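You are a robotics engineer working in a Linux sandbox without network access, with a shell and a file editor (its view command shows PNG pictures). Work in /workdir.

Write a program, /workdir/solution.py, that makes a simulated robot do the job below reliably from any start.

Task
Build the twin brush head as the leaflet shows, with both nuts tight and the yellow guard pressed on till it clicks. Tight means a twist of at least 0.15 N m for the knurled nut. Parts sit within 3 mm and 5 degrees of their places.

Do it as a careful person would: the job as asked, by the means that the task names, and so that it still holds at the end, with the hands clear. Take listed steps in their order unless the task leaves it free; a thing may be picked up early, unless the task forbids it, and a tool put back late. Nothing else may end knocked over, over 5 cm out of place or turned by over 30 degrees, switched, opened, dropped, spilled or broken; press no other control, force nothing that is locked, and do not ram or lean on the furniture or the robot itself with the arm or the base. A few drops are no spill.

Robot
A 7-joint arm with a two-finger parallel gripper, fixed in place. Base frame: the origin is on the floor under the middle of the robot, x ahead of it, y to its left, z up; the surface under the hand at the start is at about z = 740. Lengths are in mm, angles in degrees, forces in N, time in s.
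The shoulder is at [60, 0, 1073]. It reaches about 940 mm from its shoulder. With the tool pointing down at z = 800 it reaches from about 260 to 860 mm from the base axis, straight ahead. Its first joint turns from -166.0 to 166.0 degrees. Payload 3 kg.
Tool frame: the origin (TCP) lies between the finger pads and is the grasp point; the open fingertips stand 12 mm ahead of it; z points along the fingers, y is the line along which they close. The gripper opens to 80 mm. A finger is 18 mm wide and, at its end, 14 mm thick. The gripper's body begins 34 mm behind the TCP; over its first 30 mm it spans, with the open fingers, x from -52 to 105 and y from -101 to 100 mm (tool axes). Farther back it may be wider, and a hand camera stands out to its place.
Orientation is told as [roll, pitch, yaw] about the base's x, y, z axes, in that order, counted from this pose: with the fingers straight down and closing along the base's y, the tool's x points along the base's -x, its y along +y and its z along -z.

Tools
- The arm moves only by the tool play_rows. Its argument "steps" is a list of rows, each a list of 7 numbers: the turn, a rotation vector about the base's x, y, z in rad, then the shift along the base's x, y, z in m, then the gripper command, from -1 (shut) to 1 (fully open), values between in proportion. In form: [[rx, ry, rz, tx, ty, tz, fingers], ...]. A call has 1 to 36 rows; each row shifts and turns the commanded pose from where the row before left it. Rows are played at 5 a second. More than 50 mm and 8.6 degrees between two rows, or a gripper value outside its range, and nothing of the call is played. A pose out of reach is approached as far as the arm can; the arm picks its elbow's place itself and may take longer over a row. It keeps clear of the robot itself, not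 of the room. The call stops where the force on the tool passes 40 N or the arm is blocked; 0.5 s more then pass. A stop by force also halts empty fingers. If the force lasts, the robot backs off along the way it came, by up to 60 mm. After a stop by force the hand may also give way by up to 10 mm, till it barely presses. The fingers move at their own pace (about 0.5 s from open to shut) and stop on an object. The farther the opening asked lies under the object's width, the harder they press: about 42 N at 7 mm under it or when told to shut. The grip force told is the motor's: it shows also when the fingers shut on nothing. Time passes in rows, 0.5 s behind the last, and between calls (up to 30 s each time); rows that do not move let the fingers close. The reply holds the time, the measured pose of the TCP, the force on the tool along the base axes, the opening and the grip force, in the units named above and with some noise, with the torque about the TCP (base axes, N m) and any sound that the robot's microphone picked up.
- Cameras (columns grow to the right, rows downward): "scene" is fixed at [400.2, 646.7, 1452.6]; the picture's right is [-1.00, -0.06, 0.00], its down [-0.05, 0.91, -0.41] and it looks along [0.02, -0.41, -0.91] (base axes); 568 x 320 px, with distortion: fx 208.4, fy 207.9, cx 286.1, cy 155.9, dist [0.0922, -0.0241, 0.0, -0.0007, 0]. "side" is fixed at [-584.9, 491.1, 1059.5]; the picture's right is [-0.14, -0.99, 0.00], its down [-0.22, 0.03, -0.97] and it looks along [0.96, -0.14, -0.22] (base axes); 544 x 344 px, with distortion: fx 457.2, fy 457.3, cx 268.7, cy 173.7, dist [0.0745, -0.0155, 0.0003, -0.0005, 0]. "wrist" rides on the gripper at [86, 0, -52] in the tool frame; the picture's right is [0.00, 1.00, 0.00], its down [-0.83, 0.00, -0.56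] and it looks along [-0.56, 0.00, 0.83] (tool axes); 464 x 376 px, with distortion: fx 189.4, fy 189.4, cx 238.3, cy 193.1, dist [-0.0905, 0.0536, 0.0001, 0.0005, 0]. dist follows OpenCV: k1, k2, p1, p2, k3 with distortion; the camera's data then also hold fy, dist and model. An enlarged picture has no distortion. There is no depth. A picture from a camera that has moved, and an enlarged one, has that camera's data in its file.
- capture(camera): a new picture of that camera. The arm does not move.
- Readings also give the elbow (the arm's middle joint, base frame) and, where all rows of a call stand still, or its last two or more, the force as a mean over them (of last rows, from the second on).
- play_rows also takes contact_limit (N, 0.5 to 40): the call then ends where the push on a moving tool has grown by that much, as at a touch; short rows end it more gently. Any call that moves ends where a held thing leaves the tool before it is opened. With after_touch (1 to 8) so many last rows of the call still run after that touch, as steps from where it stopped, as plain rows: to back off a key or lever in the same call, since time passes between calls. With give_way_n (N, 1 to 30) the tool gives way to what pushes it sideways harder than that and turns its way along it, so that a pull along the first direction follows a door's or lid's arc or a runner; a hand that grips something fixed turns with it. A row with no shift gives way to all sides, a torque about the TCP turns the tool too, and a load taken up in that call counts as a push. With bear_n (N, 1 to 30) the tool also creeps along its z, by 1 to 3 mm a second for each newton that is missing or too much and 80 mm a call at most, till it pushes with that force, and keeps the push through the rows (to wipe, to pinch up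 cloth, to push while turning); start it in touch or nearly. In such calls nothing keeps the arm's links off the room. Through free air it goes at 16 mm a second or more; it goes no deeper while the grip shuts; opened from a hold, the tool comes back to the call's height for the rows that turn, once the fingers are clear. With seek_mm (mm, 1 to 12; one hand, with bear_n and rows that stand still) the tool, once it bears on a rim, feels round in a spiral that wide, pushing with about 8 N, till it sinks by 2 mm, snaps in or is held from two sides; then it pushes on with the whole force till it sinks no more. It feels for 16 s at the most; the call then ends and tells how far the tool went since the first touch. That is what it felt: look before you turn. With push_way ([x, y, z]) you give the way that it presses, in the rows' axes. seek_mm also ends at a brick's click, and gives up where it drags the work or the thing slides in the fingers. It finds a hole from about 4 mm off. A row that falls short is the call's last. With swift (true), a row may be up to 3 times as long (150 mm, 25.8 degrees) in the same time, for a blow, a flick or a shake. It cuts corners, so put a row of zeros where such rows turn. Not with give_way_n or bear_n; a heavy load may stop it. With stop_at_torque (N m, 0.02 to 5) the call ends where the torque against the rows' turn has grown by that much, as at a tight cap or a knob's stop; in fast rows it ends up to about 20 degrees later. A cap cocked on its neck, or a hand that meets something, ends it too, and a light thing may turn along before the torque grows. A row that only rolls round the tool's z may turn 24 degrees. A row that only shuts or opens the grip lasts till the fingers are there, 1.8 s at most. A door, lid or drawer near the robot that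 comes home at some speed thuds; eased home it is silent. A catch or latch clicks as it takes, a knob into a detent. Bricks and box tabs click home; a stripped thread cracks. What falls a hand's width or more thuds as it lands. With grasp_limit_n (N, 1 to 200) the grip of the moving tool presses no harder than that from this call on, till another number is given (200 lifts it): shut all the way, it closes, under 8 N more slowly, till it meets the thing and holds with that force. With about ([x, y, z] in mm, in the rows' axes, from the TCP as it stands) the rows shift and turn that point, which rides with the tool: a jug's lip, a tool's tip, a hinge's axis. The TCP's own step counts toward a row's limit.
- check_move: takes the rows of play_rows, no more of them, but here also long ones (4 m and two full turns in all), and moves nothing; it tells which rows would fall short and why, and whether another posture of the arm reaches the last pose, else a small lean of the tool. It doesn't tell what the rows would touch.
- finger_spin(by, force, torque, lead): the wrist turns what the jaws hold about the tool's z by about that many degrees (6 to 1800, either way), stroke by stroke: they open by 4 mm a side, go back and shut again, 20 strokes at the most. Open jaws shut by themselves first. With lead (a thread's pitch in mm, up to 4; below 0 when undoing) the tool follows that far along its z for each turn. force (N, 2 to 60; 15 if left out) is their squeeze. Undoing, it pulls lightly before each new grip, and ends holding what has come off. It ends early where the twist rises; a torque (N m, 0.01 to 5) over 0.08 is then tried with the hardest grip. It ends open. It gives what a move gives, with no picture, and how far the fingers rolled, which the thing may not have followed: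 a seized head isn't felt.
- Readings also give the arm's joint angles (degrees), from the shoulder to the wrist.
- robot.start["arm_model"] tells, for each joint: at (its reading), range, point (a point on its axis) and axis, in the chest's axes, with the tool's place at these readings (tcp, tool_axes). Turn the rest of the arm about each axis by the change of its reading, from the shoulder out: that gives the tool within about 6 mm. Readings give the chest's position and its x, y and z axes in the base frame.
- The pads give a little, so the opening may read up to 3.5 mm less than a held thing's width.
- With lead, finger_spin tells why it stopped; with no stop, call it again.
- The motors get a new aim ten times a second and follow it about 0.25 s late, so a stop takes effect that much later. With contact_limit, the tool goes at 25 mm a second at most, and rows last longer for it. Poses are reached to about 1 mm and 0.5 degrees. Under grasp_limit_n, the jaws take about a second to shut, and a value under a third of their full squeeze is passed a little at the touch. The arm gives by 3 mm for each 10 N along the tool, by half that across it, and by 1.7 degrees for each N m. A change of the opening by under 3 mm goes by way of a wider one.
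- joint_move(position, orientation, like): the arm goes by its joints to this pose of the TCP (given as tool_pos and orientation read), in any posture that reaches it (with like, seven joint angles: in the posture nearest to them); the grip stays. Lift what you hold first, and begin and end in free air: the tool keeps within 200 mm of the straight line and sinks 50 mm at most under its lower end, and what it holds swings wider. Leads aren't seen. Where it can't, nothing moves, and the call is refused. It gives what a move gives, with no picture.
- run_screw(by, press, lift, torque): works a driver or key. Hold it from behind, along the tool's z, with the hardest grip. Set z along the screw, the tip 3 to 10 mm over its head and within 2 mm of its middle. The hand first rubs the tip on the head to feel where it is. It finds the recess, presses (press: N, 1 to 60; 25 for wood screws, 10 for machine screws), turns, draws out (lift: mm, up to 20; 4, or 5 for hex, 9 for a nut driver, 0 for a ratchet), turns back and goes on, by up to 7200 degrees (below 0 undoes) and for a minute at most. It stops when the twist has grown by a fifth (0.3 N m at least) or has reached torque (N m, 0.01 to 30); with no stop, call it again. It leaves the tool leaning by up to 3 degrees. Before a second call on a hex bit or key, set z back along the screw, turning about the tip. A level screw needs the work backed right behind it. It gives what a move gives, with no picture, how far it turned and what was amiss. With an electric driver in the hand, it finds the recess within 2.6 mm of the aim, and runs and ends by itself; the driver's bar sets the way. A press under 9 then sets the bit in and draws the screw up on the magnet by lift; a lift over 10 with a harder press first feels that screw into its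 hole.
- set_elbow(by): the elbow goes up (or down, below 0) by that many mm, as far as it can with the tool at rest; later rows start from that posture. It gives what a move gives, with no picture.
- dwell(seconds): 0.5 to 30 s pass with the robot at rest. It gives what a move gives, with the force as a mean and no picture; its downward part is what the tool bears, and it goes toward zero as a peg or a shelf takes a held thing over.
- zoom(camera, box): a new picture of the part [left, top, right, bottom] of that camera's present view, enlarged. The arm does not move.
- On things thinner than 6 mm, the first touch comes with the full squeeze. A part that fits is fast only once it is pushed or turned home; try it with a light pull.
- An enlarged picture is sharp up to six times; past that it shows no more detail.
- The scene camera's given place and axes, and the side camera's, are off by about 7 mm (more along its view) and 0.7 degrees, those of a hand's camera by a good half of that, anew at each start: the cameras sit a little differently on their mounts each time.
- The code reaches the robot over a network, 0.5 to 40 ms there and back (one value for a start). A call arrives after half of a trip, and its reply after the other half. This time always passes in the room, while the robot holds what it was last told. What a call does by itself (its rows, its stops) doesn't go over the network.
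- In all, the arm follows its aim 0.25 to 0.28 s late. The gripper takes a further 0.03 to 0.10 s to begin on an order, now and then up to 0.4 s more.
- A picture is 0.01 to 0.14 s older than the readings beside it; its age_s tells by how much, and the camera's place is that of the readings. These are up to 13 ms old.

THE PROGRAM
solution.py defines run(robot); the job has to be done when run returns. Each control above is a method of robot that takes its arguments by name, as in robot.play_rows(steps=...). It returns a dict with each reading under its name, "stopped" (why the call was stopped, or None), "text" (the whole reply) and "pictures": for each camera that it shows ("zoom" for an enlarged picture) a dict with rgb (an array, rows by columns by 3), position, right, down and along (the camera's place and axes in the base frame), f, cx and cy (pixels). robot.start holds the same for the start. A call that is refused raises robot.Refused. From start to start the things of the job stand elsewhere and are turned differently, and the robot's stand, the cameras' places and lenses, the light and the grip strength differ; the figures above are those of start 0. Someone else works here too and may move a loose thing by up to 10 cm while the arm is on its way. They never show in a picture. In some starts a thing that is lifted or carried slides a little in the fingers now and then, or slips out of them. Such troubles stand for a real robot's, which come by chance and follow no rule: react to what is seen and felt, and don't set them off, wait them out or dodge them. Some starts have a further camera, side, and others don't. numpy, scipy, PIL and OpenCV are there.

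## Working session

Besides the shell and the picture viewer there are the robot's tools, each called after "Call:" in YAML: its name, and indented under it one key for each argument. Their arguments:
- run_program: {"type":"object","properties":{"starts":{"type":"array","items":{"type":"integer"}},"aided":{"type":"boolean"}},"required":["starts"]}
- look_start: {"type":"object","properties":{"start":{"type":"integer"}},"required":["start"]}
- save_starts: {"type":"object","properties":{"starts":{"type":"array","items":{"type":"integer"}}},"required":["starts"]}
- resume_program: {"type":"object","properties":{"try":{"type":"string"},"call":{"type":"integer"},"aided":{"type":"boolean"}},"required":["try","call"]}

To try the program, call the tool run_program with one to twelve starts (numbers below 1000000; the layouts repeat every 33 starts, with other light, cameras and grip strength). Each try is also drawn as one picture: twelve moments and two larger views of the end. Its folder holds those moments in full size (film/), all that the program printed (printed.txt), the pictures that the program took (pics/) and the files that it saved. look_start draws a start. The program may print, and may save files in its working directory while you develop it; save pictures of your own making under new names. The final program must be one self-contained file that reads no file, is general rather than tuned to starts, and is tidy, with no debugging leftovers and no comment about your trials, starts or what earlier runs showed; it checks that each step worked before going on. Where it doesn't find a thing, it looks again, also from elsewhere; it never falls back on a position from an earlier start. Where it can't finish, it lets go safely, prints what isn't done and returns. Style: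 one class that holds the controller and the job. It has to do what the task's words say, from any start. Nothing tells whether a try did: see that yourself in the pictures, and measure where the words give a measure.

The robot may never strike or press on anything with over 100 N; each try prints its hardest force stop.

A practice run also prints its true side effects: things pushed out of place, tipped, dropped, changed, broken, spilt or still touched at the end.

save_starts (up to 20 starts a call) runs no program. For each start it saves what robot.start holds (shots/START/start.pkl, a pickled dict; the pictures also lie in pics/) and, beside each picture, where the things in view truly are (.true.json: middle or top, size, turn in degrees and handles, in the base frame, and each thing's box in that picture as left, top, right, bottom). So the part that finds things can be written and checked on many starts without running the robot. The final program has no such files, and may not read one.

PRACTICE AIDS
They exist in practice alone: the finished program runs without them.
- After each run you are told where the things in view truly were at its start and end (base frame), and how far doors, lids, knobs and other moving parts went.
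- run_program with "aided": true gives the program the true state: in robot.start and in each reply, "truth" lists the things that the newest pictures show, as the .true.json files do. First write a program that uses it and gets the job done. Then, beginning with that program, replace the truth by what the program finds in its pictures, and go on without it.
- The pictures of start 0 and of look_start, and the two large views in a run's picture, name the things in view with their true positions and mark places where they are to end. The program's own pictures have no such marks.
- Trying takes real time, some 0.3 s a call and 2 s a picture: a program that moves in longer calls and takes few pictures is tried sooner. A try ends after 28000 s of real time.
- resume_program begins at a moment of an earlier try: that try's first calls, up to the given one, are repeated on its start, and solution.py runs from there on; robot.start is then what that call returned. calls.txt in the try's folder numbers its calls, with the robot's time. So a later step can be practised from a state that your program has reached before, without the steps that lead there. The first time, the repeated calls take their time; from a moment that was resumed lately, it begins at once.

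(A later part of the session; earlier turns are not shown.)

```bash
cd /workdir && sed -n 820,1200p solution.py
```

```text
            bend = (np.arccos(min((span ** 2 + FOREARM ** 2 - UPPER_ARM ** 2) / (2 * span * FOREARM), 1))
                    + np.radians(FOREARM_KINK))
            forearm = np.cos(bend) * line + np.sin(bend) * self.unit(line * line[2] - [0, 0, 1])
            normal = np.cross(forearm, ahead)
            side = self.unit(normal * np.sign(normal @ left) + 0.15 * (left - (left @ ahead) * ahead))
        fold = np.degrees(np.arctan2(normal @ side, forearm @ ahead))
        turn = self.nearest_yaw(np.degrees(np.arctan2(-axes[:, 0] @ side, -axes[:, 0] @ np.cross(ahead, side))), 50)
        if (WRIST_NEAR < span < WRIST_FAR + 6 and -22 < fold < 135 and side @ left > 0.35
                and YAW_RANGE[0] - 3 <= turn <= YAW_RANGE[1] + 3):
            return wrist - ARM[:, :1] * forearm + ARM[:, 1:2] * side
        return None

    @staticmethod
    def hand(opening):
        return np.vstack([FINGER + np.array([0, 0, 1, 1, 0]) * opening / 2, HAND])

    def hand_below(self, axes, opening):
        """How far the lowest point of the hand lies under the TCP."""
        (x, y, z), boxes = -axes[2], self.hand(opening)
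        return np.max(np.maximum(boxes[:, 0] * x, boxes[:, 1] * x) + boxes[:, 3] * abs(y) + boxes[:, 4] * z)

    def clearance(self, points, point, axes, opening, arm=None):
        """The least distance from some points to the hand at a pose. That to the arm, known less well, counts a third."""
        x, y, z = ((points - point) @ axes).T[..., None]
        low, high, inner, outer, front = self.hand(opening).T
        gaps = np.maximum([np.maximum(low - x, x - high), np.maximum(inner - np.abs(y), np.abs(y) - outer), z - front], 0)
        least = np.sqrt(np.sum(gaps ** 2, 0).min(initial=1e4))
        return least if arm is None else ((cdist(points, arm) - ARM[:, 2]) / 3).min(initial=least)

    @staticmethod
    def around(points, centre, distance=330.0):
        return points[np.linalg.norm(points[:, :2] - centre[:2], axis=1) < distance]

    # ------------------------------------------------------------------ parts that lie anyhow

    def paint(self, view, kind):
        """Where a view may show a part of a kind, from whichever side."""
        red, yellow = self.red(view), self.yellow(view)
        if kind in ("guard", "brass wheel", "red wheel"):
            return red if kind == "red wheel" else yellow
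        deck = self.green(view) * self.ramp(view.light, -1.3, -1.0)
        plain = np.maximum(1 - np.max([self.bare(view), deck, red, yellow], 0), self.grey(view) * (1 - deck))
        dark, light = {"steel wheel": (-9, -8), "collar": (0.15, -0.25), "nut": (-1.2, -0.7), "roller": (-0.6, -0.3)}[kind]
        return plain * self.ramp(view.light, dark, light)

    def rims(self, kind):
        """Points, tangents and the two surface normals along the edges of a round part that is seen from +x."""
        profile = np.array(PARTS[kind].profile) - [0, PARTS[kind].height / 2]
        spokes, up = self.ring(1, count=16), np.array([0.0, 0.0, 1.0])
        slopes = self.unit(np.diff(profile, axis=0))
        normals = [rise * spokes - run * up for run, rise in slopes[[0, *range(len(slopes)), -1]]]
        rims = [(r * spokes + z * up, np.cross(up, spokes), np.stack(normals[k:k + 2], 1))
                for k, (r, z) in enumerate(profile)]
        for (r, low), (other, high) in zip(profile, profile[1:]):
            if r == other:
                line = self.filled((0, r, low + 1), (0, r, high - 1), 3)
                count = 2 * len(line)
                rims.append((np.vstack([line, line * [1, -1, 1]]), np.tile(up, (count, 1)),
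                             np.tile([1.0, 0, 0], (count, 2, 1))))
        if kind == "nut":
            front = self.heading(np.linspace(-40, 40, 7))
            rims += [(12 * front + z * up, np.tile(up, (7, 1)), np.stack([front, front], 1)) for z in (-2, 3, 8)]
        return [np.concatenate(column) for column in zip(*rims)]

    def guard_rims(self):
        """Points and tangents along the edges of the guard, from its middle."""
        x, y = FLANGE_HALF
        paths = [[(side * PLATE_HALF, *yz)
                  for yz in ((PLATE_Y, 0), (WING_Y, 0), (WING_Y, PLATE_Z), (PLATE_Y, PLATE_Z), (PLATE_Y, 0))]
                 for side in (-1, 1)]
        paths += [[(-PLATE_HALF, PLATE_Y, z), (PLATE_HALF, PLATE_Y, z)] for z in (0, PLATE_Z)]
        paths += [[(-x, -y, z), (-x, y, z), (x, y, z), (x, -y, z)] for z in (0, FLANGE_Z)]
        lines = [np.linspace(a, b, int(np.linalg.norm(np.subtract(a, b)) / 12) + 3)[1:-1]
                 for path in paths for a, b in zip(path, path[1:])]
        tangents = [np.tile(self.unit(line[-1] - line[0]), (len(line), 1)) for line in lines]
        return np.vstack(lines) - self.middle_of("guard"), np.vstack(tangents)

    def judge(self, view, kind, blur):
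        """A function that tells how well poses (middles, axes) of a part agree with a view blurred by some mm."""
        blur *= view.focal[0] / (view.place[2] - self.bench_z)
        paint = cv2.GaussianBlur(self.paint(view, kind).astype(np.float32), (0, 0), blur)
        slopes = np.gradient(cv2.GaussianBlur(np.log(view.rgb + 8), (0, 0), blur) * blur, axis=(1, 0))

        def spread(middles, axes, points):
            return middles[:, None] + points @ axes.transpose(0, 2, 1)

        def painted(*pose):
            return np.nan_to_num(self.sample(view, paint, spread(*pose))).mean(1)

        def outlined(middles, axes, points, tangents):
            edge = spread(middles, axes, points)
            along = self.unit(self.project(view, spread(middles, axes, points + tangents / 2)) - self.project(view, edge))
            right, down = (np.nan_to_num(self.sample(view, slope, edge)) for slope in slopes)
            crossing = (np.linalg.norm(right * along[..., 1:] - down * along[..., :1], axis=2)
                        - np.linalg.norm(right * along[..., :1] + down * along[..., 1:], axis=2))
            return np.tanh(np.maximum(crossing, 0) / 0.07)

        if kind == "guard":
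            walls, rims = 0.95 * (self.guard_points() - self.middle_of(kind)), self.guard_rims()
            return lambda *pose: 0.5 * painted(*pose, walls) + 0.6 * outlined(*pose, *rims).mean(1)
        radius, half = PARTS[kind].width / 2, PARTS[kind].height / 2
        inside = np.vstack([self.ring(r, z, count=10) for r in (0.6 * radius, radius - 2) for z in (2 - half, 0, half - 2)])
        outside = np.vstack([self.ring(radius + 2, count=20)] + [self.filled((0, y, -half), (0, y, half))
                                                                 for y in (-radius - 2, radius + 2)])
        outside[:20, 2] = -(half + 2) * np.sign(outside[:20, 0])
        face = np.vstack([self.ring(share * radius, half, count=10) for share in (0.55, 0.75)])
        points, tangents, normals = self.rims(kind)

        def agreement(middles, axes):
            up, ray = axes[..., 2], self.unit(view.place - middles)
            side = self.unit(np.cross(up, ray))
            axes = np.stack([np.cross(side, up), side, up], 2)
            sight = np.einsum("nij,ni->nj", axes, ray)
            shown = np.einsum("mkj,nj->nmk", normals, sight).max(2) > 0.1
            edges = np.sum(outlined(middles, axes, points, tangents) * shown, 1) / shown.sum(1)
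            facing = axes * np.stack([np.ones(len(up)), np.ones(len(up)), np.sign(sight[:, 2])], 1)[:, None]
            mirrored = self.ramp(np.abs(up[:, 2]), 0.7, 0.9) * (kind == "nut")   # the side of a standing nut shows the bench
            filled = (1 - mirrored) * painted(middles, axes, inside) + mirrored * 0.9 * painted(middles, facing, face)
            return 0.6 * filled - 0.4 * painted(middles, facing, outside) + 0.6 * edges

        return agreement

    @staticmethod
    def middle_of(kind):
        return np.array([0, PLATE_Y, PLATE_Z / 2] if kind == "guard" else [0, 0, PARTS[kind].height / 2])

    def fit_stray(self, views, kind, voxels, taken):
        """The pose at which a part of a kind agrees best with the views, among voxels and clear of what is 'taken'."""
        size = 40 if kind == "guard" else PARTS[kind].width / 2
        half = PARTS[kind].height / 2
        if kind == "guard":
            probes, corners = 0.9 * (self.guard_points() - self.middle_of(kind)), self.guard_rims()[0]
        else:
            probes = np.vstack([self.ring(size - 3.5, z, count=10) for z in (3.5 - half, half - 3.5)])
            corners = np.vstack([self.ring(r, z - half) for r, z in PARTS[kind].profile[1:-1]])
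        judges = {blur: [self.judge(view, kind, blur * (1 + (kind == "guard"))) for view in views]
                  for blur in (2.5, 1.0, 0.4)}

        def best_of(middles, axes, blur, count):
            points = middles[:, None] + probes @ axes.transpose(0, 2, 1)
            clash = np.isfinite(taken.query(points, distance_upper_bound=3)[0])
            lowest, slant = middles[:, 2] + (axes[:, 2] @ corners.T).min(1) - self.bench_z, axes[:, 2, 2] ** 2
            resting = np.exp(-np.minimum(lowest ** 2, (lowest - DECK_Z) ** 2) / 6 - 50 * slant * (1 - slant))
            rays = self.unit(np.array([view.place for view in views])[:, None, None] - middles[:, None])
            hidden = np.isfinite(taken.query(middles[:, None] + rays * np.arange(size, 130, 8)[:, None],
                                             distance_upper_bound=4)[0]).any(2)
            scores = (np.average([judge(middles, axes) for judge in judges[blur]], 0, 1 - 0.8 * hidden)
                      - clash.mean(1) + np.minimum(lowest + 1, 0) / 20 + 0.06 * resting)
            order = np.argsort(-scores)[:count]
            return middles[order], axes[order], scores[order]

        def refine(middles, axes, stages):
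            for blur, step in stages:
                picks = np.arange(240) % len(middles)
                jitter = step * self.chance.normal(size=(2, 240, 3)) * (np.arange(240) >= len(middles))[:, None]
                middles, axes, scores = best_of(middles[picks] + 0.6 * jitter[0],
                                                Rotation.from_rotvec(jitter[1] / size).as_matrix() @ axes[picks], blur, 20)
            return SimpleNamespace(kind=kind, middle=middles[0], axes=axes[0], score=scores[0])

        shown = np.sort(self.seen(views, lambda view: self.paint(view, kind),
                                  voxels.reshape(len(voxels), -1, 3)).filled(0), 0)
        hull = gaussian_filter(shown[:2].mean(0).reshape(voxels.shape[:3]), size / 12)
        odds = hull.ravel().astype(float) ** 4 * np.isinf(taken.query(voxels.reshape(-1, 3), distance_upper_bound=7)[0])
        if odds.max() < 0.2 ** 4:
            return SimpleNamespace(kind=kind, score=0.0)
        middles = self.chance.choice(voxels.reshape(-1, 3), 1200, p=odds / odds.sum())
        turns = Rotation.random(1200, random_state=self.chance).as_matrix()
        middles[:4] = self.placed(self.kit, [[*xy, z + half] for xy in SPINDLES for z in (HEX_Z, STUD_Z - 4)])
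        turns[:200] = np.eye(3)
        fine = [(1.0, step) for step in (2, 1.5, 1)] + [(0.4, step) for step in (1, 0.7, 0.5, 0.3)]
        coarse = [(2.5, size * share) for share in (0.35, 0.3, 0.25, 0.2, 0.15, 0.1)]
        first = refine(*best_of(middles, turns, 2.5, 60)[:2], coarse + fine)
        fits = [first]
        if kind == "guard":
            for resting in ((0, 0), (180, 0), (90, 0), (-102, 0), (0, 90), (0, -90)):
                turns = Rotation.from_euler("xyz", [(*resting, yaw) for yaw in np.arange(0, 360, 0.3)],
                                            degrees=True).as_matrix()
                middles[:, 2] = self.bench_z - (corners @ turns[0, 2]).min()
                fits.append(refine(*best_of(middles, turns, 2.5, 30)[:2], coarse + fine))
            best = max(fits, key=lambda fit: fit.score)
            fits += [refine(best.middle[None], (best.axes @ self.turn("y", angle))[None], coarse + fine)
                     for angle in (90, 180, 270)]
        elif kind in ("nut", "collar") and first.score > 0.4:
            middles = first.middle + self.chance.normal(size=(1200, 3))
            for chosen in (np.abs(turns[:, 2, 2]) < 0.4, np.abs(turns[:, 2, 2]) > 0.7):
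                fits.append(refine(*best_of(middles[chosen], turns[chosen], 1.0, 30)[:2], fine))
                if kind == "nut":
                    fits.append(refine(fits[-1].middle[None], (fits[-1].axes @ self.turn("x", 180))[None], fine))
        return max(fits, key=lambda fit: fit.score)

    def examine(self, spot):
        """Looks at a spot from all round. Gives the missing part that lies there, with its middle and axes, or None."""
        kinds, housing = self.missing(), np.linalg.norm(spot[:2] - self.kit[:2]) < 1
        reach, height = (108, 160) if housing else (40, 160 if self.covered(spot, [], 25) else 60)
        views = self.look_round(spot, reach + (70 if "guard" in kinds else 10 if housing else 25), height)
        voxels = np.stack([self.grid(spot, reach, 4, z) for z in range(4, height, 4)])
        taken = cKDTree(self.solids())
        stray = max((self.fit_stray(views, kind, voxels, taken) for kind in kinds), key=lambda fit: fit.score)
        if stray.score < {"nut": 0.62, "guard": 0.7, "collar": 0.82}.get(stray.kind, 0.75):
            return None
        if stray.kind not in ("nut", "guard") and stray.axes[2, 2] < 0:
            stray.axes = stray.axes @ self.turn("x", 180)
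        return stray

    # ------------------------------------------------------------------ picking up

    def set_opening(self, opening):
        self.grip = float(np.clip(opening / 40 - 1, -1, 1))
        self.play([[0, 0, 0, 0, 0, 0, self.grip]] * 2)

    def gripping(self, width=None):
        width = width or self.held.width
        return max(width - 6, 0.8) < self.reading["finger_gap"] < width + 2.5

    def inspect(self, part):
        """Hovers over a part of the stock and corrects its pose. Gives a wide view, or None if the part is gone."""
        bearing = self.bearing(part.pose)
        spot = SHOULDER + np.clip(self.radius(part.pose) + 20, 340, 760) * self.heading(bearing)
        self.travel([*spot[:2], self.bench_z + CARRY_Z + 35], bearing, rest=3)
        view = self.enlarged()
        if part.kind == "guard":
            part.pose, score = self.guard_pose([view], part.pose, 14)
            return view if score > 0.8 else None
        points = self.grid(part.pose, 50, CELL, 0)
        score = self.likeness(view, part.kind, points) * (np.linalg.norm(points[..., :2] - part.pose[:2], axis=2) < 10)
        if score.max() < 0.1:
            return None
        part.pose[:2] = points[np.unravel_index(score.argmax(), score.shape)][:2]
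        return view

    def grasp_point(self, part, along):
        return self.placed(part.pose, [along, PLATE_Y * (part.kind == "guard"), PARTS[part.kind].hold])

    def yaw_allowed(self, yaw, point):
        return YAW_RANGE[0] <= self.nearest_yaw(yaw - self.bearing(point), 50) <= YAW_RANGE[1]

    def plan_grasp(self, part, view):
        """The yaw of the upright hand, and the place along the guard, that keep it clearest; None if there is no room."""
        opening, bearing = PARTS[part.kind].width + 16, self.bearing(part.pose)
        solids, litter = self.around(self.solids(), part.pose, 200), self.around(self.litter, part.pose, 200)
        above = self.grid(part.pose, 140, 3, 50)
        yellow = above[self.sample(view, self.deep_yellow(view), above) > 0.5]
        pads = np.array([[x, side * (opening / 2 + y), 10]
                         for x in range(-12, 13, 4) for y in range(-2, 19, 4) for side in (-1, 1)])
        bare, plans = self.bare(view), []
        if part.kind == "guard":
            options = [(self.nearest_yaw(part.pose[2] + half, bearing + 50), GUARD_GRIP_X, half == 0) for half in (0, 180)]
        else:
            options = [(bearing + turn, 0.0, abs(turn - 45) / 1000) for turn in np.arange(YAW_RANGE[0], YAW_RANGE[1] + 1, 5)]
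        for yaw, along, cost in options:
            point = self.grasp_point(part, along)
            axes = self.leaning(point, yaw)
            gap = self.clearance(solids, point, axes, opening)
            if gap > 3 and self.yaw_allowed(yaw, point) and abs(self.lean_needed(point)) <= 6:
                cost += 2 * self.ramp(gap, 20, 0) ** 2 + self.ramp(self.clearance(litter, point, axes, opening), 10, 0)
                if part.kind != "guard":
                    cost += (5 * np.nan_to_num(1 - self.sample(view, bare, (point + pads @ axes.T)[None])).mean()
                             + 0.3 * self.ramp(self.clearance(yellow, point, axes, opening), 10, 0)
                             + (axes[2, 1] / 0.15) ** 2)
                plans.append((cost, yaw, along))
        return min(plans)[1:] if plans else None

    def grasp(self, part, yaw, along):
        """Takes a part that stands on the bench; False, with the hand back up, if that fails."""
        size, point = PARTS[part.kind], self.grasp_point(part, along)
        self.grip = (size.width + 16) / 40 - 1
        self.travel([*point[:2], self.safe_height()], yaw)
        upright = self.turn("z", part.pose[2] if part.kind == "guard" else yaw)
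        face = (self.follow([(point + [0, 0, 55], self.leaning(point, yaw))], step=25, rest=3)
                and self.measure(part.kind, self.placed(part.pose, [0, 0, size.height]), upright, 5))
        if face:
            part.pose = np.array([*face.middle[:2], self.yaw_of(face.axes)])
            if part.kind == "guard":
                yaw = self.nearest_yaw(part.pose[2], yaw, 180)
            point = self.grasp_point(part, along)
            axes = self.leaning(point, yaw)
            point[2] += 2 * abs(axes[2, 0]) + (size.width / 2 + 15) * abs(axes[2, 1])
        if not (face and self.follow([(point + [0, 0, 30], axes)], step=10)
                and self.follow([(point, axes)], step=4, rest=1, contact_limit=8)):
            self.awkward.append(part.pose[:2].copy())
            self.rise()
            return False
        self.set_opening(0)
        spin = self.nearest_yaw(part.pose[2] - yaw, 0)
        offset = (face.middle - self.pos) @ self.axes
        offset[1] = -PLATE_Y * np.cos(np.radians(spin)) * (part.kind == "guard")
        self.held = SimpleNamespace(kind=part.kind, width=size.width, depth=size.hold + 3, offset=offset, spin=spin,
                                    axes=self.attitude(0, np.degrees(np.arcsin(self.axes[2, 0]))).T)
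        if self.gripping():
            self.rise()
        if not self.gripping():
            self.let_go()
        return self.held is not None

    def take(self, kind):
        """One try at lifting a part of a kind from the stock."""
        part = min((part for part in self.stock if part.kind == kind), default=None,
                   key=lambda part: np.linalg.norm(part.pose[:2] - self.kit[:2]))
        if part is None:
            return False
        self.stock = [other for other in self.stock if other is not part]
        view = self.inspect(part)
        if view is None:
            return False
        plan = self.plan_grasp(part, view)
        if plan is None:
            self.relocate(part)
        return plan is not None and self.grasp(part, *plan)

    # ------------------------------------------------------------------ the part in the hand

    def face_in_hand(self):
        return self.pos + self.axes @ self.held.offset

    def foot_height(self):
        return self.face_in_hand()[2] - PARTS[self.held.kind].height - self.bench_z

    def tilt_in_hand(self):
        return np.degrees(np.arccos(min(-self.held.axes[2, 2], 1)))

    def check_hold(self):
        """Measures how the part sits in the hand; False if it is not seen there."""
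        held = self.held
        guess = self.axes @ held.axes @ self.turn("z", 180 * round(held.spin / 180))
        face = self.gripping() and self.measure(held.kind, self.face_in_hand(), guess, 8, (3, 1, 5))
        if face:
            turned = self.axes.T @ face.axes
            held.offset = (face.middle - self.pos) @ self.axes
            held.spin = np.degrees(np.arctan2(turned[1, 0], turned[1, 1]))
            held.axes = turned @ self.turn("z", -held.spin)
        return bool(face)

    def aim(self, foot, yaw):
        """The tool's pose, at a yaw, that stands the held part upright on a point."""
        axes = self.turn("z", yaw) @ self.held.axes.T
        return foot + [0, 0, PARTS[self.held.kind].height] - axes @ self.held.offset, axes

    def carry(self, point, yaw):
        """Brings the tool over a point, at the carrying height; False if the part is lost on the way."""
        self.travel([*point[:2], self.safe_height()], self.nearest_yaw(yaw, self.bearing(point) + 50))
        return self.gripping()

    def let_go(self):
        self.set_opening(self.held.width + (5 if self.held.kind == "guard" else 8))
        self.held = None
        self.rise(rest=3)

    # ------------------------------------------------------------------ standing a part on a free spot

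    def standing_pitch(self, kind, up, middle):
        """The pitch of the hand that best stands up a part with that axis and middle (tool frame), and the tilt left."""
        options = []
        for end in (1,) if kind in ("nut", "guard") else (1, -1):
            height = np.clip(self.middle_of(kind)[2] - end * up @ middle, 15, 40)
            lowest, highest = -21 - (height - 6) / 2, 40 + (height - 6) * 0.85
            wanted = np.degrees(np.arctan2(end * up[0], -end * up[2])) if abs(up[1]) < 0.9 else 0.0
            pitch = np.clip(wanted, max(lowest, -30), min(highest, 65))
            options.append((np.degrees(np.arccos(np.clip(end * up @ self.attitude(0, pitch)[2], -1, 1))), pitch))
        tilt, pitch = min(options)
        return pitch, tilt

    def free_spots(self, kind):
        """Places within easy reach where a part can be set down and taken up again, the best first."""
        spots = self.room[:, :2]
        solids = self.solids()
        clear = np.minimum(self.room[:, 2], cKDTree(solids[:, :2]).query(spots)[0]) - self.extent(kind)
        points = np.vstack([solids, self.litter])
        high = cKDTree(points[points[:, 2] > self.bench_z + 45, :2]).query(spots)[0]
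        score = (3 * np.minimum(clear, 20) + np.minimum(clear, 60) + np.minimum(high, 170) / 2
                 - 3 * np.maximum(np.abs(np.linalg.norm(spots - SHOULDER[:2], axis=1) - 570) - 170, 0)
                 - np.linalg.norm(spots - self.pos[:2], axis=1) / 50)
        return [np.array([*spots[k], self.bench_z]) for k in np.argsort(-score)[:600:4] if clear[k] > 8]

    def plan_set_down(self):
        """The spot, and the tool's place, yaw and pitch, for setting the held part down; None if there is no room."""
        held = self.held
        turned = held.axes @ self.turn("z", held.spin)
        foot = held.offset - PARTS[held.kind].height * turned[:, 2]
        middle, body = foot + turned @ self.middle_of(held.kind), foot + self.body(held.kind) @ turned.T
        pitch, tilt = self.standing_pitch(held.kind, turned[:, 2], middle)
        tilted = self.attitude(0, pitch)
```

```bash
cd /workdir && sed -n 1200,1568p solution.py
```

```text
        tilted = self.attitude(0, pitch)
        height = max(-(body @ tilted[2]).min(), self.hand_below(tilted, held.width + 8) + 1.5)
        best_turn = (180 if tilt > 60 else -110) - self.yaw_of(tilted @ turned)
        obstacles, plans = np.vstack([self.solids(), self.litter]), []
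        for rank, spot in enumerate(self.free_spots(held.kind)):
            near = self.around(obstacles, spot)
            for turn in range(-90, 181, 30):
                yaw = self.bearing(spot) + turn
                axes = self.attitude(yaw, pitch)
                point = spot + [*-(axes @ middle)[:2], height]
                arm = self.arm_for(point, axes)
                if (arm is None or self.arm_for(point + [0, 0, CARRY_Z], axes) is None
                        or np.min(arm[:, 2] - ARM[:, 2]) < self.bench_z + 20):
                    continue
                gap = self.clearance(near, point, axes, held.width + 8, arm)
                facing = abs(self.nearest_yaw(turn - best_turn, 0)) / 45 if held.kind == "guard" else 0
                if gap > 4:
                    plans.append((rank / 30 + self.ramp(gap, 20, 4) + facing + abs(pitch * turn) / 4000, spot, point, yaw))
            if len(plans) > 25:
                break
        return (*min(plans, key=lambda plan: plan[0])[1:], pitch) if plans else None

    def set_down(self):
        """Sets the held part on a free spot, as upright as the hand can. Gives the spot, or None if the part is lost."""
        early = np.inf
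        for _ in range(4):
            plan = self.plan_set_down()
            if plan is None:
                raise RuntimeError("there is no free spot on the bench")
            spot, point, yaw, pitch = plan
            axes = self.attitude(yaw, pitch)
            down = (self.carry(point, yaw) and self.follow([(self.pos, axes)], rest=2)
                    and self.follow([(point + [0, 0, 8], axes)], step=5, contact_limit=6))
            if down:
                self.follow([(point - [0, 0, 1], axes)], step=1.5, rest=1, contact_limit=4)
            elif not self.gripping():
                self.let_go()
                return None
            before, early = early, self.pos[2] - point[2]
            if down or (abs(early - before) < 5 and early < 60):    # as early a touch at two spots: the part hangs low
                self.let_go()
                return spot
            self.room = self.room[np.linalg.norm(self.room[:, :2] - spot[:2], axis=1) > 60]
            self.rise()
        raise RuntimeError("the part in the hand could not be set down")

    def grips(self, stray):
        """Ways to hold a part that lies anyhow: the point between the pads, the closing line, the width and a cost."""
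        size, up = PARTS[stray.kind], stray.axes[:, 2]
        if stray.kind == "guard":
            spots = ([((x, PLATE_Y, PLATE_Z - 6), 1, abs(x) / 100) for x in (0, -25, 25, -42, 42)]
                     + [((x, y, z), 0, 1 - z / 200) for x in (-PLATE_HALF, PLATE_HALF) for y in (WING_Y + 5, WING_Y + 11)
                        for z in (50, 75, PLATE_Z - 7, PLATE_Z - 2, PLATE_Z + 2)]
                     + [((0, FLANGE_HALF[1] - 3, FLANGE_Z / 2), 2, 2.5)])
            return [(stray.middle + stray.axes @ (spot - self.middle_of("guard")), side * stray.axes[:, axis],
                     FLANGE_Z if axis == 2 else size.width, cost + max(spot[2] - PLATE_Z + 6, 0) / 8)
                    for spot, axis, cost in spots for side in (1, -1)]
        level = self.unit(np.cross(up, [0.01, 0, 1]))
        lines = Rotation.from_rotvec(np.radians(np.arange(0, 360, 12))[:, None] * up).apply(level)
        rim = size.width / 2 - 11 if "wheel" in stray.kind else 0
        return ([(stray.middle + share * (size.height / 2 - 4) * up, line, size.width, 0.0)
                 for line in lines for share in (-1, 0, 1)]
                + [(stray.middle + rim * np.array([0, 0, 1]), side * up, size.height, 1.0) for side in (1, -1)])

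    def plan_rescue(self, stray):
        """The tool's pose and the width for taking up a part that lies anyhow; None if the hand has no room."""
        body = stray.middle + (self.body(stray.kind) - self.middle_of(stray.kind)) @ stray.axes.T
        solids = self.around(np.vstack([self.solids(), body[:len(body) * (stray.kind == "guard")]]), stray.middle, 450)
        litter = self.around(self.litter, stray.middle)
        litter = litter[cKDTree(body[:, :2]).query(litter[:, :2])[0] > 12]
        options = []
        for centre, line, width, cost in self.grips(stray):
            if abs(line[2]) > 0.5:
                continue
            down = self.unit(line * line[2] - [0, 0, 1])
            for pitch in range(-30, 55, 6):
                axes = np.stack([np.cross(line, down), line, down], 1) @ self.turn("y", pitch)
                for back in (2, 7):
                    point = centre - back * axes[:, 2]
                    if point[2] - self.hand_below(axes, width + 10) > self.bench_z + 1:
                        _, tilt = self.standing_pitch(stray.kind, stray.axes[:, 2] @ axes, (stray.middle - point) @ axes)
                        tried = sum(np.linalg.norm(point - old[0]) < 10 and np.linalg.norm(axes - old[1]) < 0.3
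                                    for old in self.tried)
                        options.append((cost + np.interp(tilt, (0, 45, 95, 180), (0, 1.1, 1.3, 3.4)) + abs(pitch) / 60
                                        + 2 * (tried + abs(line[2])) + back / 30
                                        + np.linalg.norm(centre - stray.middle) / 100, point, axes, width))
        best = (np.inf, None)
        for cost, point, axes, width in sorted(options, key=lambda option: option[0]):
            if cost > best[0]:
                break
            arm = self.arm_for(point, axes)
            if arm is not None and self.arm_for(self.way_out(point, axes), axes) is not None:
                gap = self.clearance(solids, point, axes, width + 10, arm)
                if gap > 1:
                    cost += 1.5 * self.ramp(gap, 8, 0) + self.ramp(self.clearance(litter, point, axes, width + 10, arm), 6, 0)
                    best = min(best, (cost, (point, axes, width)), key=lambda plan: plan[0])
        return best[1]

    def way_out(self, point, axes):
        """The point at the carrying height from which the fingers aim at a point."""
        return point + axes[:, 2] * (self.bench_z + CARRY_Z + 25 - point[2]) / axes[2, 2]

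    def rescue(self, stray, point, axes, width):
        """Takes up a part as planned and sets it on a free spot. Gives that spot, or None."""
        top = self.way_out(point, axes)
        self.tried.append((point, axes))
        self.grip = (width + 10) / 40 - 1
        yaw = np.degrees(np.arctan2(-axes[0, 1], axes[1, 1]))
        self.travel(top, self.nearest_yaw(yaw, self.bearing(top) + 50))
        self.follow([(top, axes)], rest=2)
        if self.follow([(point - 15 * axes[:, 2], axes)], step=5, rest=2, contact_limit=10):
            self.follow([(point, axes)], step=2, rest=2, contact_limit=6)
        if np.linalg.norm(self.pos - point) < 6:
            self.set_opening(0)
            face = stray.middle + stray.axes @ ([0, 0, PARTS[stray.kind].height] - self.middle_of(stray.kind))
            self.held = SimpleNamespace(kind=stray.kind, width=width, depth=105 if stray.kind == "guard" else 55, spin=0.0,
                                        offset=(face - self.pos) @ self.axes, axes=self.axes.T @ stray.axes)
            if not (self.gripping() and self.follow([(point - 20 * axes[:, 2], axes)], step=2.5, contact_limit=12)):
                self.set_opening(width + 10)
                self.held = None
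        if not self.follow([(top, axes)], step=20):
            self.follow([(top, axes)], step=10)
        if self.held and self.gripping():
            return self.set_down()
        self.held = None
        return None

    def set_right(self, stray):
        """Enters a part in the stock, first moving it and what blocks it, unless it stands ready. False if that fails."""
        for _ in range(5):
            if stray is None:
                break
            foot = stray.middle - stray.axes @ self.middle_of(stray.kind)
            if stray.kind == "nut" and cdist([self.in_kit(foot)], np.c_[SPINDLES, [STACK_Z] * 2]).min() < 6:
                raise RuntimeError("a nut is stuck on its stud")
            ready = (stray.axes[2, 2] > 0.97 and abs(foot[2] - self.bench_z) < 3.5 and self.within_easy_reach(foot)
                     and all(np.linalg.norm(foot[:2] - xy) > 12 for xy in self.awkward))
            plan = None if ready else self.plan_rescue(stray)
            if ready or plan:
                self.litter = self.litter[np.linalg.norm((self.litter - stray.middle)[:, :2], axis=1)
                                          > self.extent(stray.kind) + 14]
            if ready:
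                self.stock.append(SimpleNamespace(kind=stray.kind, pose=np.array([*foot[:2], self.yaw_of(stray.axes)])))
                return True
            if plan:
                spot = self.rescue(stray, *plan)
                stray = None if spot is None else self.examine(spot)
                self.upset = stray is None
            elif not self.move_neighbour(stray.middle):
                break
        return False

    def move_neighbour(self, point):
        """Moves the part of the stock that is likeliest to be in the hand's way at a point."""
        def distance(part):
            return np.linalg.norm(part.pose[:2] - point[:2]) - self.extent(part.kind) - 50 * (part.kind == "guard")

        part = min(self.stock, key=distance, default=None)
        if part is None or distance(part) > 60:
            return False
        self.room = self.room[np.linalg.norm(self.room[:, :2] - point[:2], axis=1) > 260]
        return self.relocate(part)

    def relocate(self, part):
        """Moves a standing part to a free spot."""
        self.stock = [other for other in self.stock if other is not part]
        self.awkward.append(part.pose[:2].copy())
        return self.set_right(SimpleNamespace(kind=part.kind, middle=self.placed(part.pose, self.middle_of(part.kind)),
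                                              axes=self.turn("z", part.pose[2])))

    def take_stock(self):
        """Surveys the bench and searches it, until every part that is still needed stands ready."""
        for _ in range(5):
            for spot in self.survey()[:8]:
                while self.missing() and not self.upset and self.set_right(self.examine(spot)):
                    if not self.covered(spot, [], 0):
                        break
            for part in self.stock:
                if not self.upset and any(part is other for other in self.stock) and not self.within_easy_reach(part.pose):
                    self.relocate(part)
            if not self.upset:
                break
        self.misses = self.misses + 1 if self.missing() else 0

    # ------------------------------------------------------------------ fitting

    def places(self):
        """The job in the leaflet's order.

        Each place has the part's yaw in the kit and these heights: the tip of the spindle or pin, the rim that the
        bore must pass, the part's foot when it is seated, and the lowest TCP at which the hand clears the rest.
        """
        def place(name, kind, xy, spin, tip, rim, seat, floor):
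            return SimpleNamespace(name=name, kind=kind, xy=np.array(xy), spin=spin, tip=tip, rim=rim, seat=seat, floor=floor)

        sides = ("left", "right")
        return ([place(f"the {kind} of layer {level + 1} on the {side}", kind, xy, 180,
                       STUD_Z, HEX_Z, WASHER_Z + level * WHEEL.height, 109)
                 for level, pair in enumerate(LAYERS) for kind, xy, side in zip(pair, SPINDLES, sides)]
                + [place(f"the {side} nut", "nut", xy, 180, STUD_Z, STUD_Z, STACK_Z, 145)
                   for xy, side in zip(SPINDLES, sides)]
                + [place(f"the {side} roller", "roller", xy, 90, ROLLER_PIN_Z, ROLLER_PIN_Z, DECK_Z, 103)
                   for xy, side in zip(ROLLER_PINS, sides)]
                + [place("the guard", "guard", GUARD_PINS.mean(0), 0, GUARD_PIN_Z, GUARD_PIN_Z, DECK_Z, 128)])

    def fitting_yaw(self, place):
        return self.kit[2] + place.spin - self.held.spin

    def handy(self, place):
        """Whether the part is held so that it can be fitted."""
        aside = (self.held.axes @ self.turn("z", self.held.spin)).T @ -self.held.offset
        wanted = GUARD_GRIP_X if place.kind == "guard" else 0
        return (self.tilt_in_hand() < 7 and abs(aside[0] - wanted) < 6
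                and self.yaw_allowed(self.fitting_yaw(place), self.kit))

    def over_place(self, place, height, nudge=(0, 0, 0)):
        """The tool's pose that holds the part's foot at a height over its place, nudged along tool x, y and in yaw."""
        yaw = self.fitting_yaw(place) + nudge[2]
        point, axes = self.aim(self.placed(self.kit, [*place.xy, height]) + self.attitude(yaw) @ [*nudge[:2], 0], yaw)
        point[2] = max(point[2], self.bench_z + place.floor)
        return point, axes

    def thread_on(self, place):
        """Lowers the held part past the rim of its spindle or pins, feeling for it if need be."""
        hexagon, limit = PARTS[place.kind].hexagon, 8 if place.kind == "nut" else 16
        depth = {"nut": place.rim - 5, "guard": place.seat - 2}.get(place.kind, place.seat + 1)
        for x, y, turn in ((0, 0, 0), (0, 0, 0), (1.5, 0, 0), (-1.5, 0, 0), (0, 1.3, 6), (0, -1.3, -6),
                           (3, 0, 0), (-3, 0, 0), (0, 0, 15), (0, 0, -15), (0, 0, 30)):
            nudge = (x, y, turn * hexagon)
            self.follow([self.over_place(place, place.tip + 7, nudge)], step=30, rest=3)
            if not (self.check_hold() and self.handy(place)):
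                return False
            self.follow([self.over_place(place, place.tip + 4, nudge)], rest=1)
            if self.follow([self.over_place(place, place.rim + 2, nudge)], step=3, rest=1, contact_limit=limit):
                self.follow([self.over_place(place, place.rim - 5, nudge)], step=1.3, contact_limit=limit)
            if not self.gripping():
                return False
            if self.foot_height() < place.rim - 2.4:
                if place.kind != "nut":
                    self.follow([self.over_place(place, depth)], step=1.5 if place.kind == "guard" else 5,
                                contact_limit=limit)
                return True
            self.shift([0, 0, place.tip + 7 - self.foot_height()], step=10)
        return False

    def seated(self, place, yaw):
        """Whether the camera, from over the place, sees the part's face where it belongs."""
        middle = self.placed(self.kit, [*place.xy, place.seat + PARTS[place.kind].height])
        point = np.array([*middle[:2], self.safe_height()])
        yaw = self.nearest_yaw(yaw, self.bearing(point) + 50)
        if np.linalg.norm(self.pos - point) > 15 or abs(yaw - self.yaw) > 5:
            self.travel(point, yaw, rest=3)
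        face = self.measure(place.kind, middle, self.turn("z", self.kit[2]), 3, share=0.38)
        if not face or np.linalg.norm(face.middle - middle) > 2.2:
            return False
        if "wheel" in place.kind:
            bristles = np.stack([middle + self.ring(radius, -1) for radius in (15, 19, 23)])
            return np.nan_to_num(self.sample(face.view, self.paint(face.view, place.kind), bristles)).mean() > 0.65
        return np.mean(np.split(face.seen, 2)[0] if place.kind == "collar" else face.seen) > 0.5

    def regrip(self, place, height):
        """Opens the jaws, sets the hand upright on a stud's axis with some turn in reserve, and shuts; True on a nut."""
        self.set_opening(NUT_OPENING)
        yaw = max(self.yaw, min(self.yaw + 60, self.bearing(self.pos) - 40))
        self.follow([(self.placed(self.kit, [*place.xy, height]), self.attitude(yaw))], step=2, rest=2)
        self.set_opening(0)
        return self.gripping(PARTS["nut"].width)

    def resists(self):
        """Whether the nut between the jaws stands a twist that counts as tight."""
        rows = [[0, 0, -np.radians(6), 0, 0, 0, self.grip]] * 4
        tight = not self.play(rows, stop_at_torque=TIGHT) and "torque" in self.reading["stopped"]
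        self.play(rows[:2])     # the hand springs back at a stop, and the last twist has to be a tightening one
        self.set_opening(NUT_OPENING)
        return tight

    def tighten(self, place):
        """Runs the nut that the hand holds on its stud down until it is tight."""
        askew = self.held and (np.linalg.norm(self.held.offset[:2]) > 1.2 or self.tilt_in_hand() > 1.5)
        if askew and not self.regrip(place, self.foot_height() + PARTS["nut"].hold):
            return False
        for _ in range(7):
            self.reading = self.robot.finger_spin(by=850, force=15, torque=NUT_TORQUE, lead=THREAD_PITCH)
            if not self.regrip(place, place.floor + 1):
                break
            if self.resists():
                return True
        return False

    def tighten_in_place(self, place):
        """Feels for a nut that has come to rest on its stud, and tightens it."""
        point = self.placed(self.kit, [*place.xy, place.floor + 1])
        yaw = self.nearest_yaw(self.kit[2] + place.spin, self.bearing(point) + 50)
        self.set_opening(NUT_OPENING)
        self.travel([*point[:2], self.safe_height()], yaw, rest=3)
        tight = (self.follow([(point, self.attitude(yaw))], step=3, contact_limit=6)
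                 and self.regrip(place, place.floor + 1) and self.tighten(place))
        self.set_opening(NUT_OPENING)
        self.rise(rest=3)
        return tight

    def clicked(self):
        return "snap" in self.sounds or "click" in self.sounds

    def press_home(self):
        """Presses the guard down until it is heard to click."""
        for force in (15, 22, 30):
            self.play([[0, 0, 0, 0, 0, 0, self.grip]] * 6, bear_n=force)
            if self.clicked():
                return True
        return False

    def put_on(self, place):
        """One try at fitting the part in the hand."""
        self.sounds, yaw = "", self.fitting_yaw(place)
        over = self.over_place(place, CARRY_Z)[0]
        if self.handy(place) and self.carry(over, yaw) and self.thread_on(place):
            fast = self.tighten(place) if place.kind == "nut" else place.kind != "guard" or self.press_home()
        elif self.gripping():
            self.rise()
            spot = self.set_down()
            if spot is not None:
                self.set_right(self.examine(spot))
            return False
        else:
            fast = self.clicked() if place.kind == "guard" else place.kind != "nut"
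        self.let_go()
        if fast and self.seated(place, yaw):
            return True
        self.track_housing()
        if place.kind == "nut":
            fast = self.tighten_in_place(place)
        return fast and (self.seated(place, yaw + 60) or self.seated(place, yaw))

    def fit(self, place):
        for _ in range(6):
            if self.take(place.kind) and self.put_on(place):
                self.fitted.append(place)
                return
            if self.missing():
                self.take_stock()
            self.track_housing()
        raise RuntimeError(f"{place.name} could not be fitted")

    def withdraw(self):
        """Leaves the hand empty and well above the work."""
        if self.held and self.gripping():
            self.rise()
            self.set_down()
        self.held = None
        self.rise(100)

    def build(self):
        try:
            try:
                self.find_housing()
                self.calibrate()
                self.take_stock()
                for place in self.places():
                    self.fit(place)
            finally:
                self.withdraw()
        except (RuntimeError, ValueError, IndexError, self.robot.Refused) as error:
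            left = ", ".join(place.name for place in self.places()[len(self.fitted):])
            print(f"Stopped: {error}. Not done: {left or 'lifting the hand clear'}.")


def run(robot):
    BrushHeadBuilder(robot).build()
```

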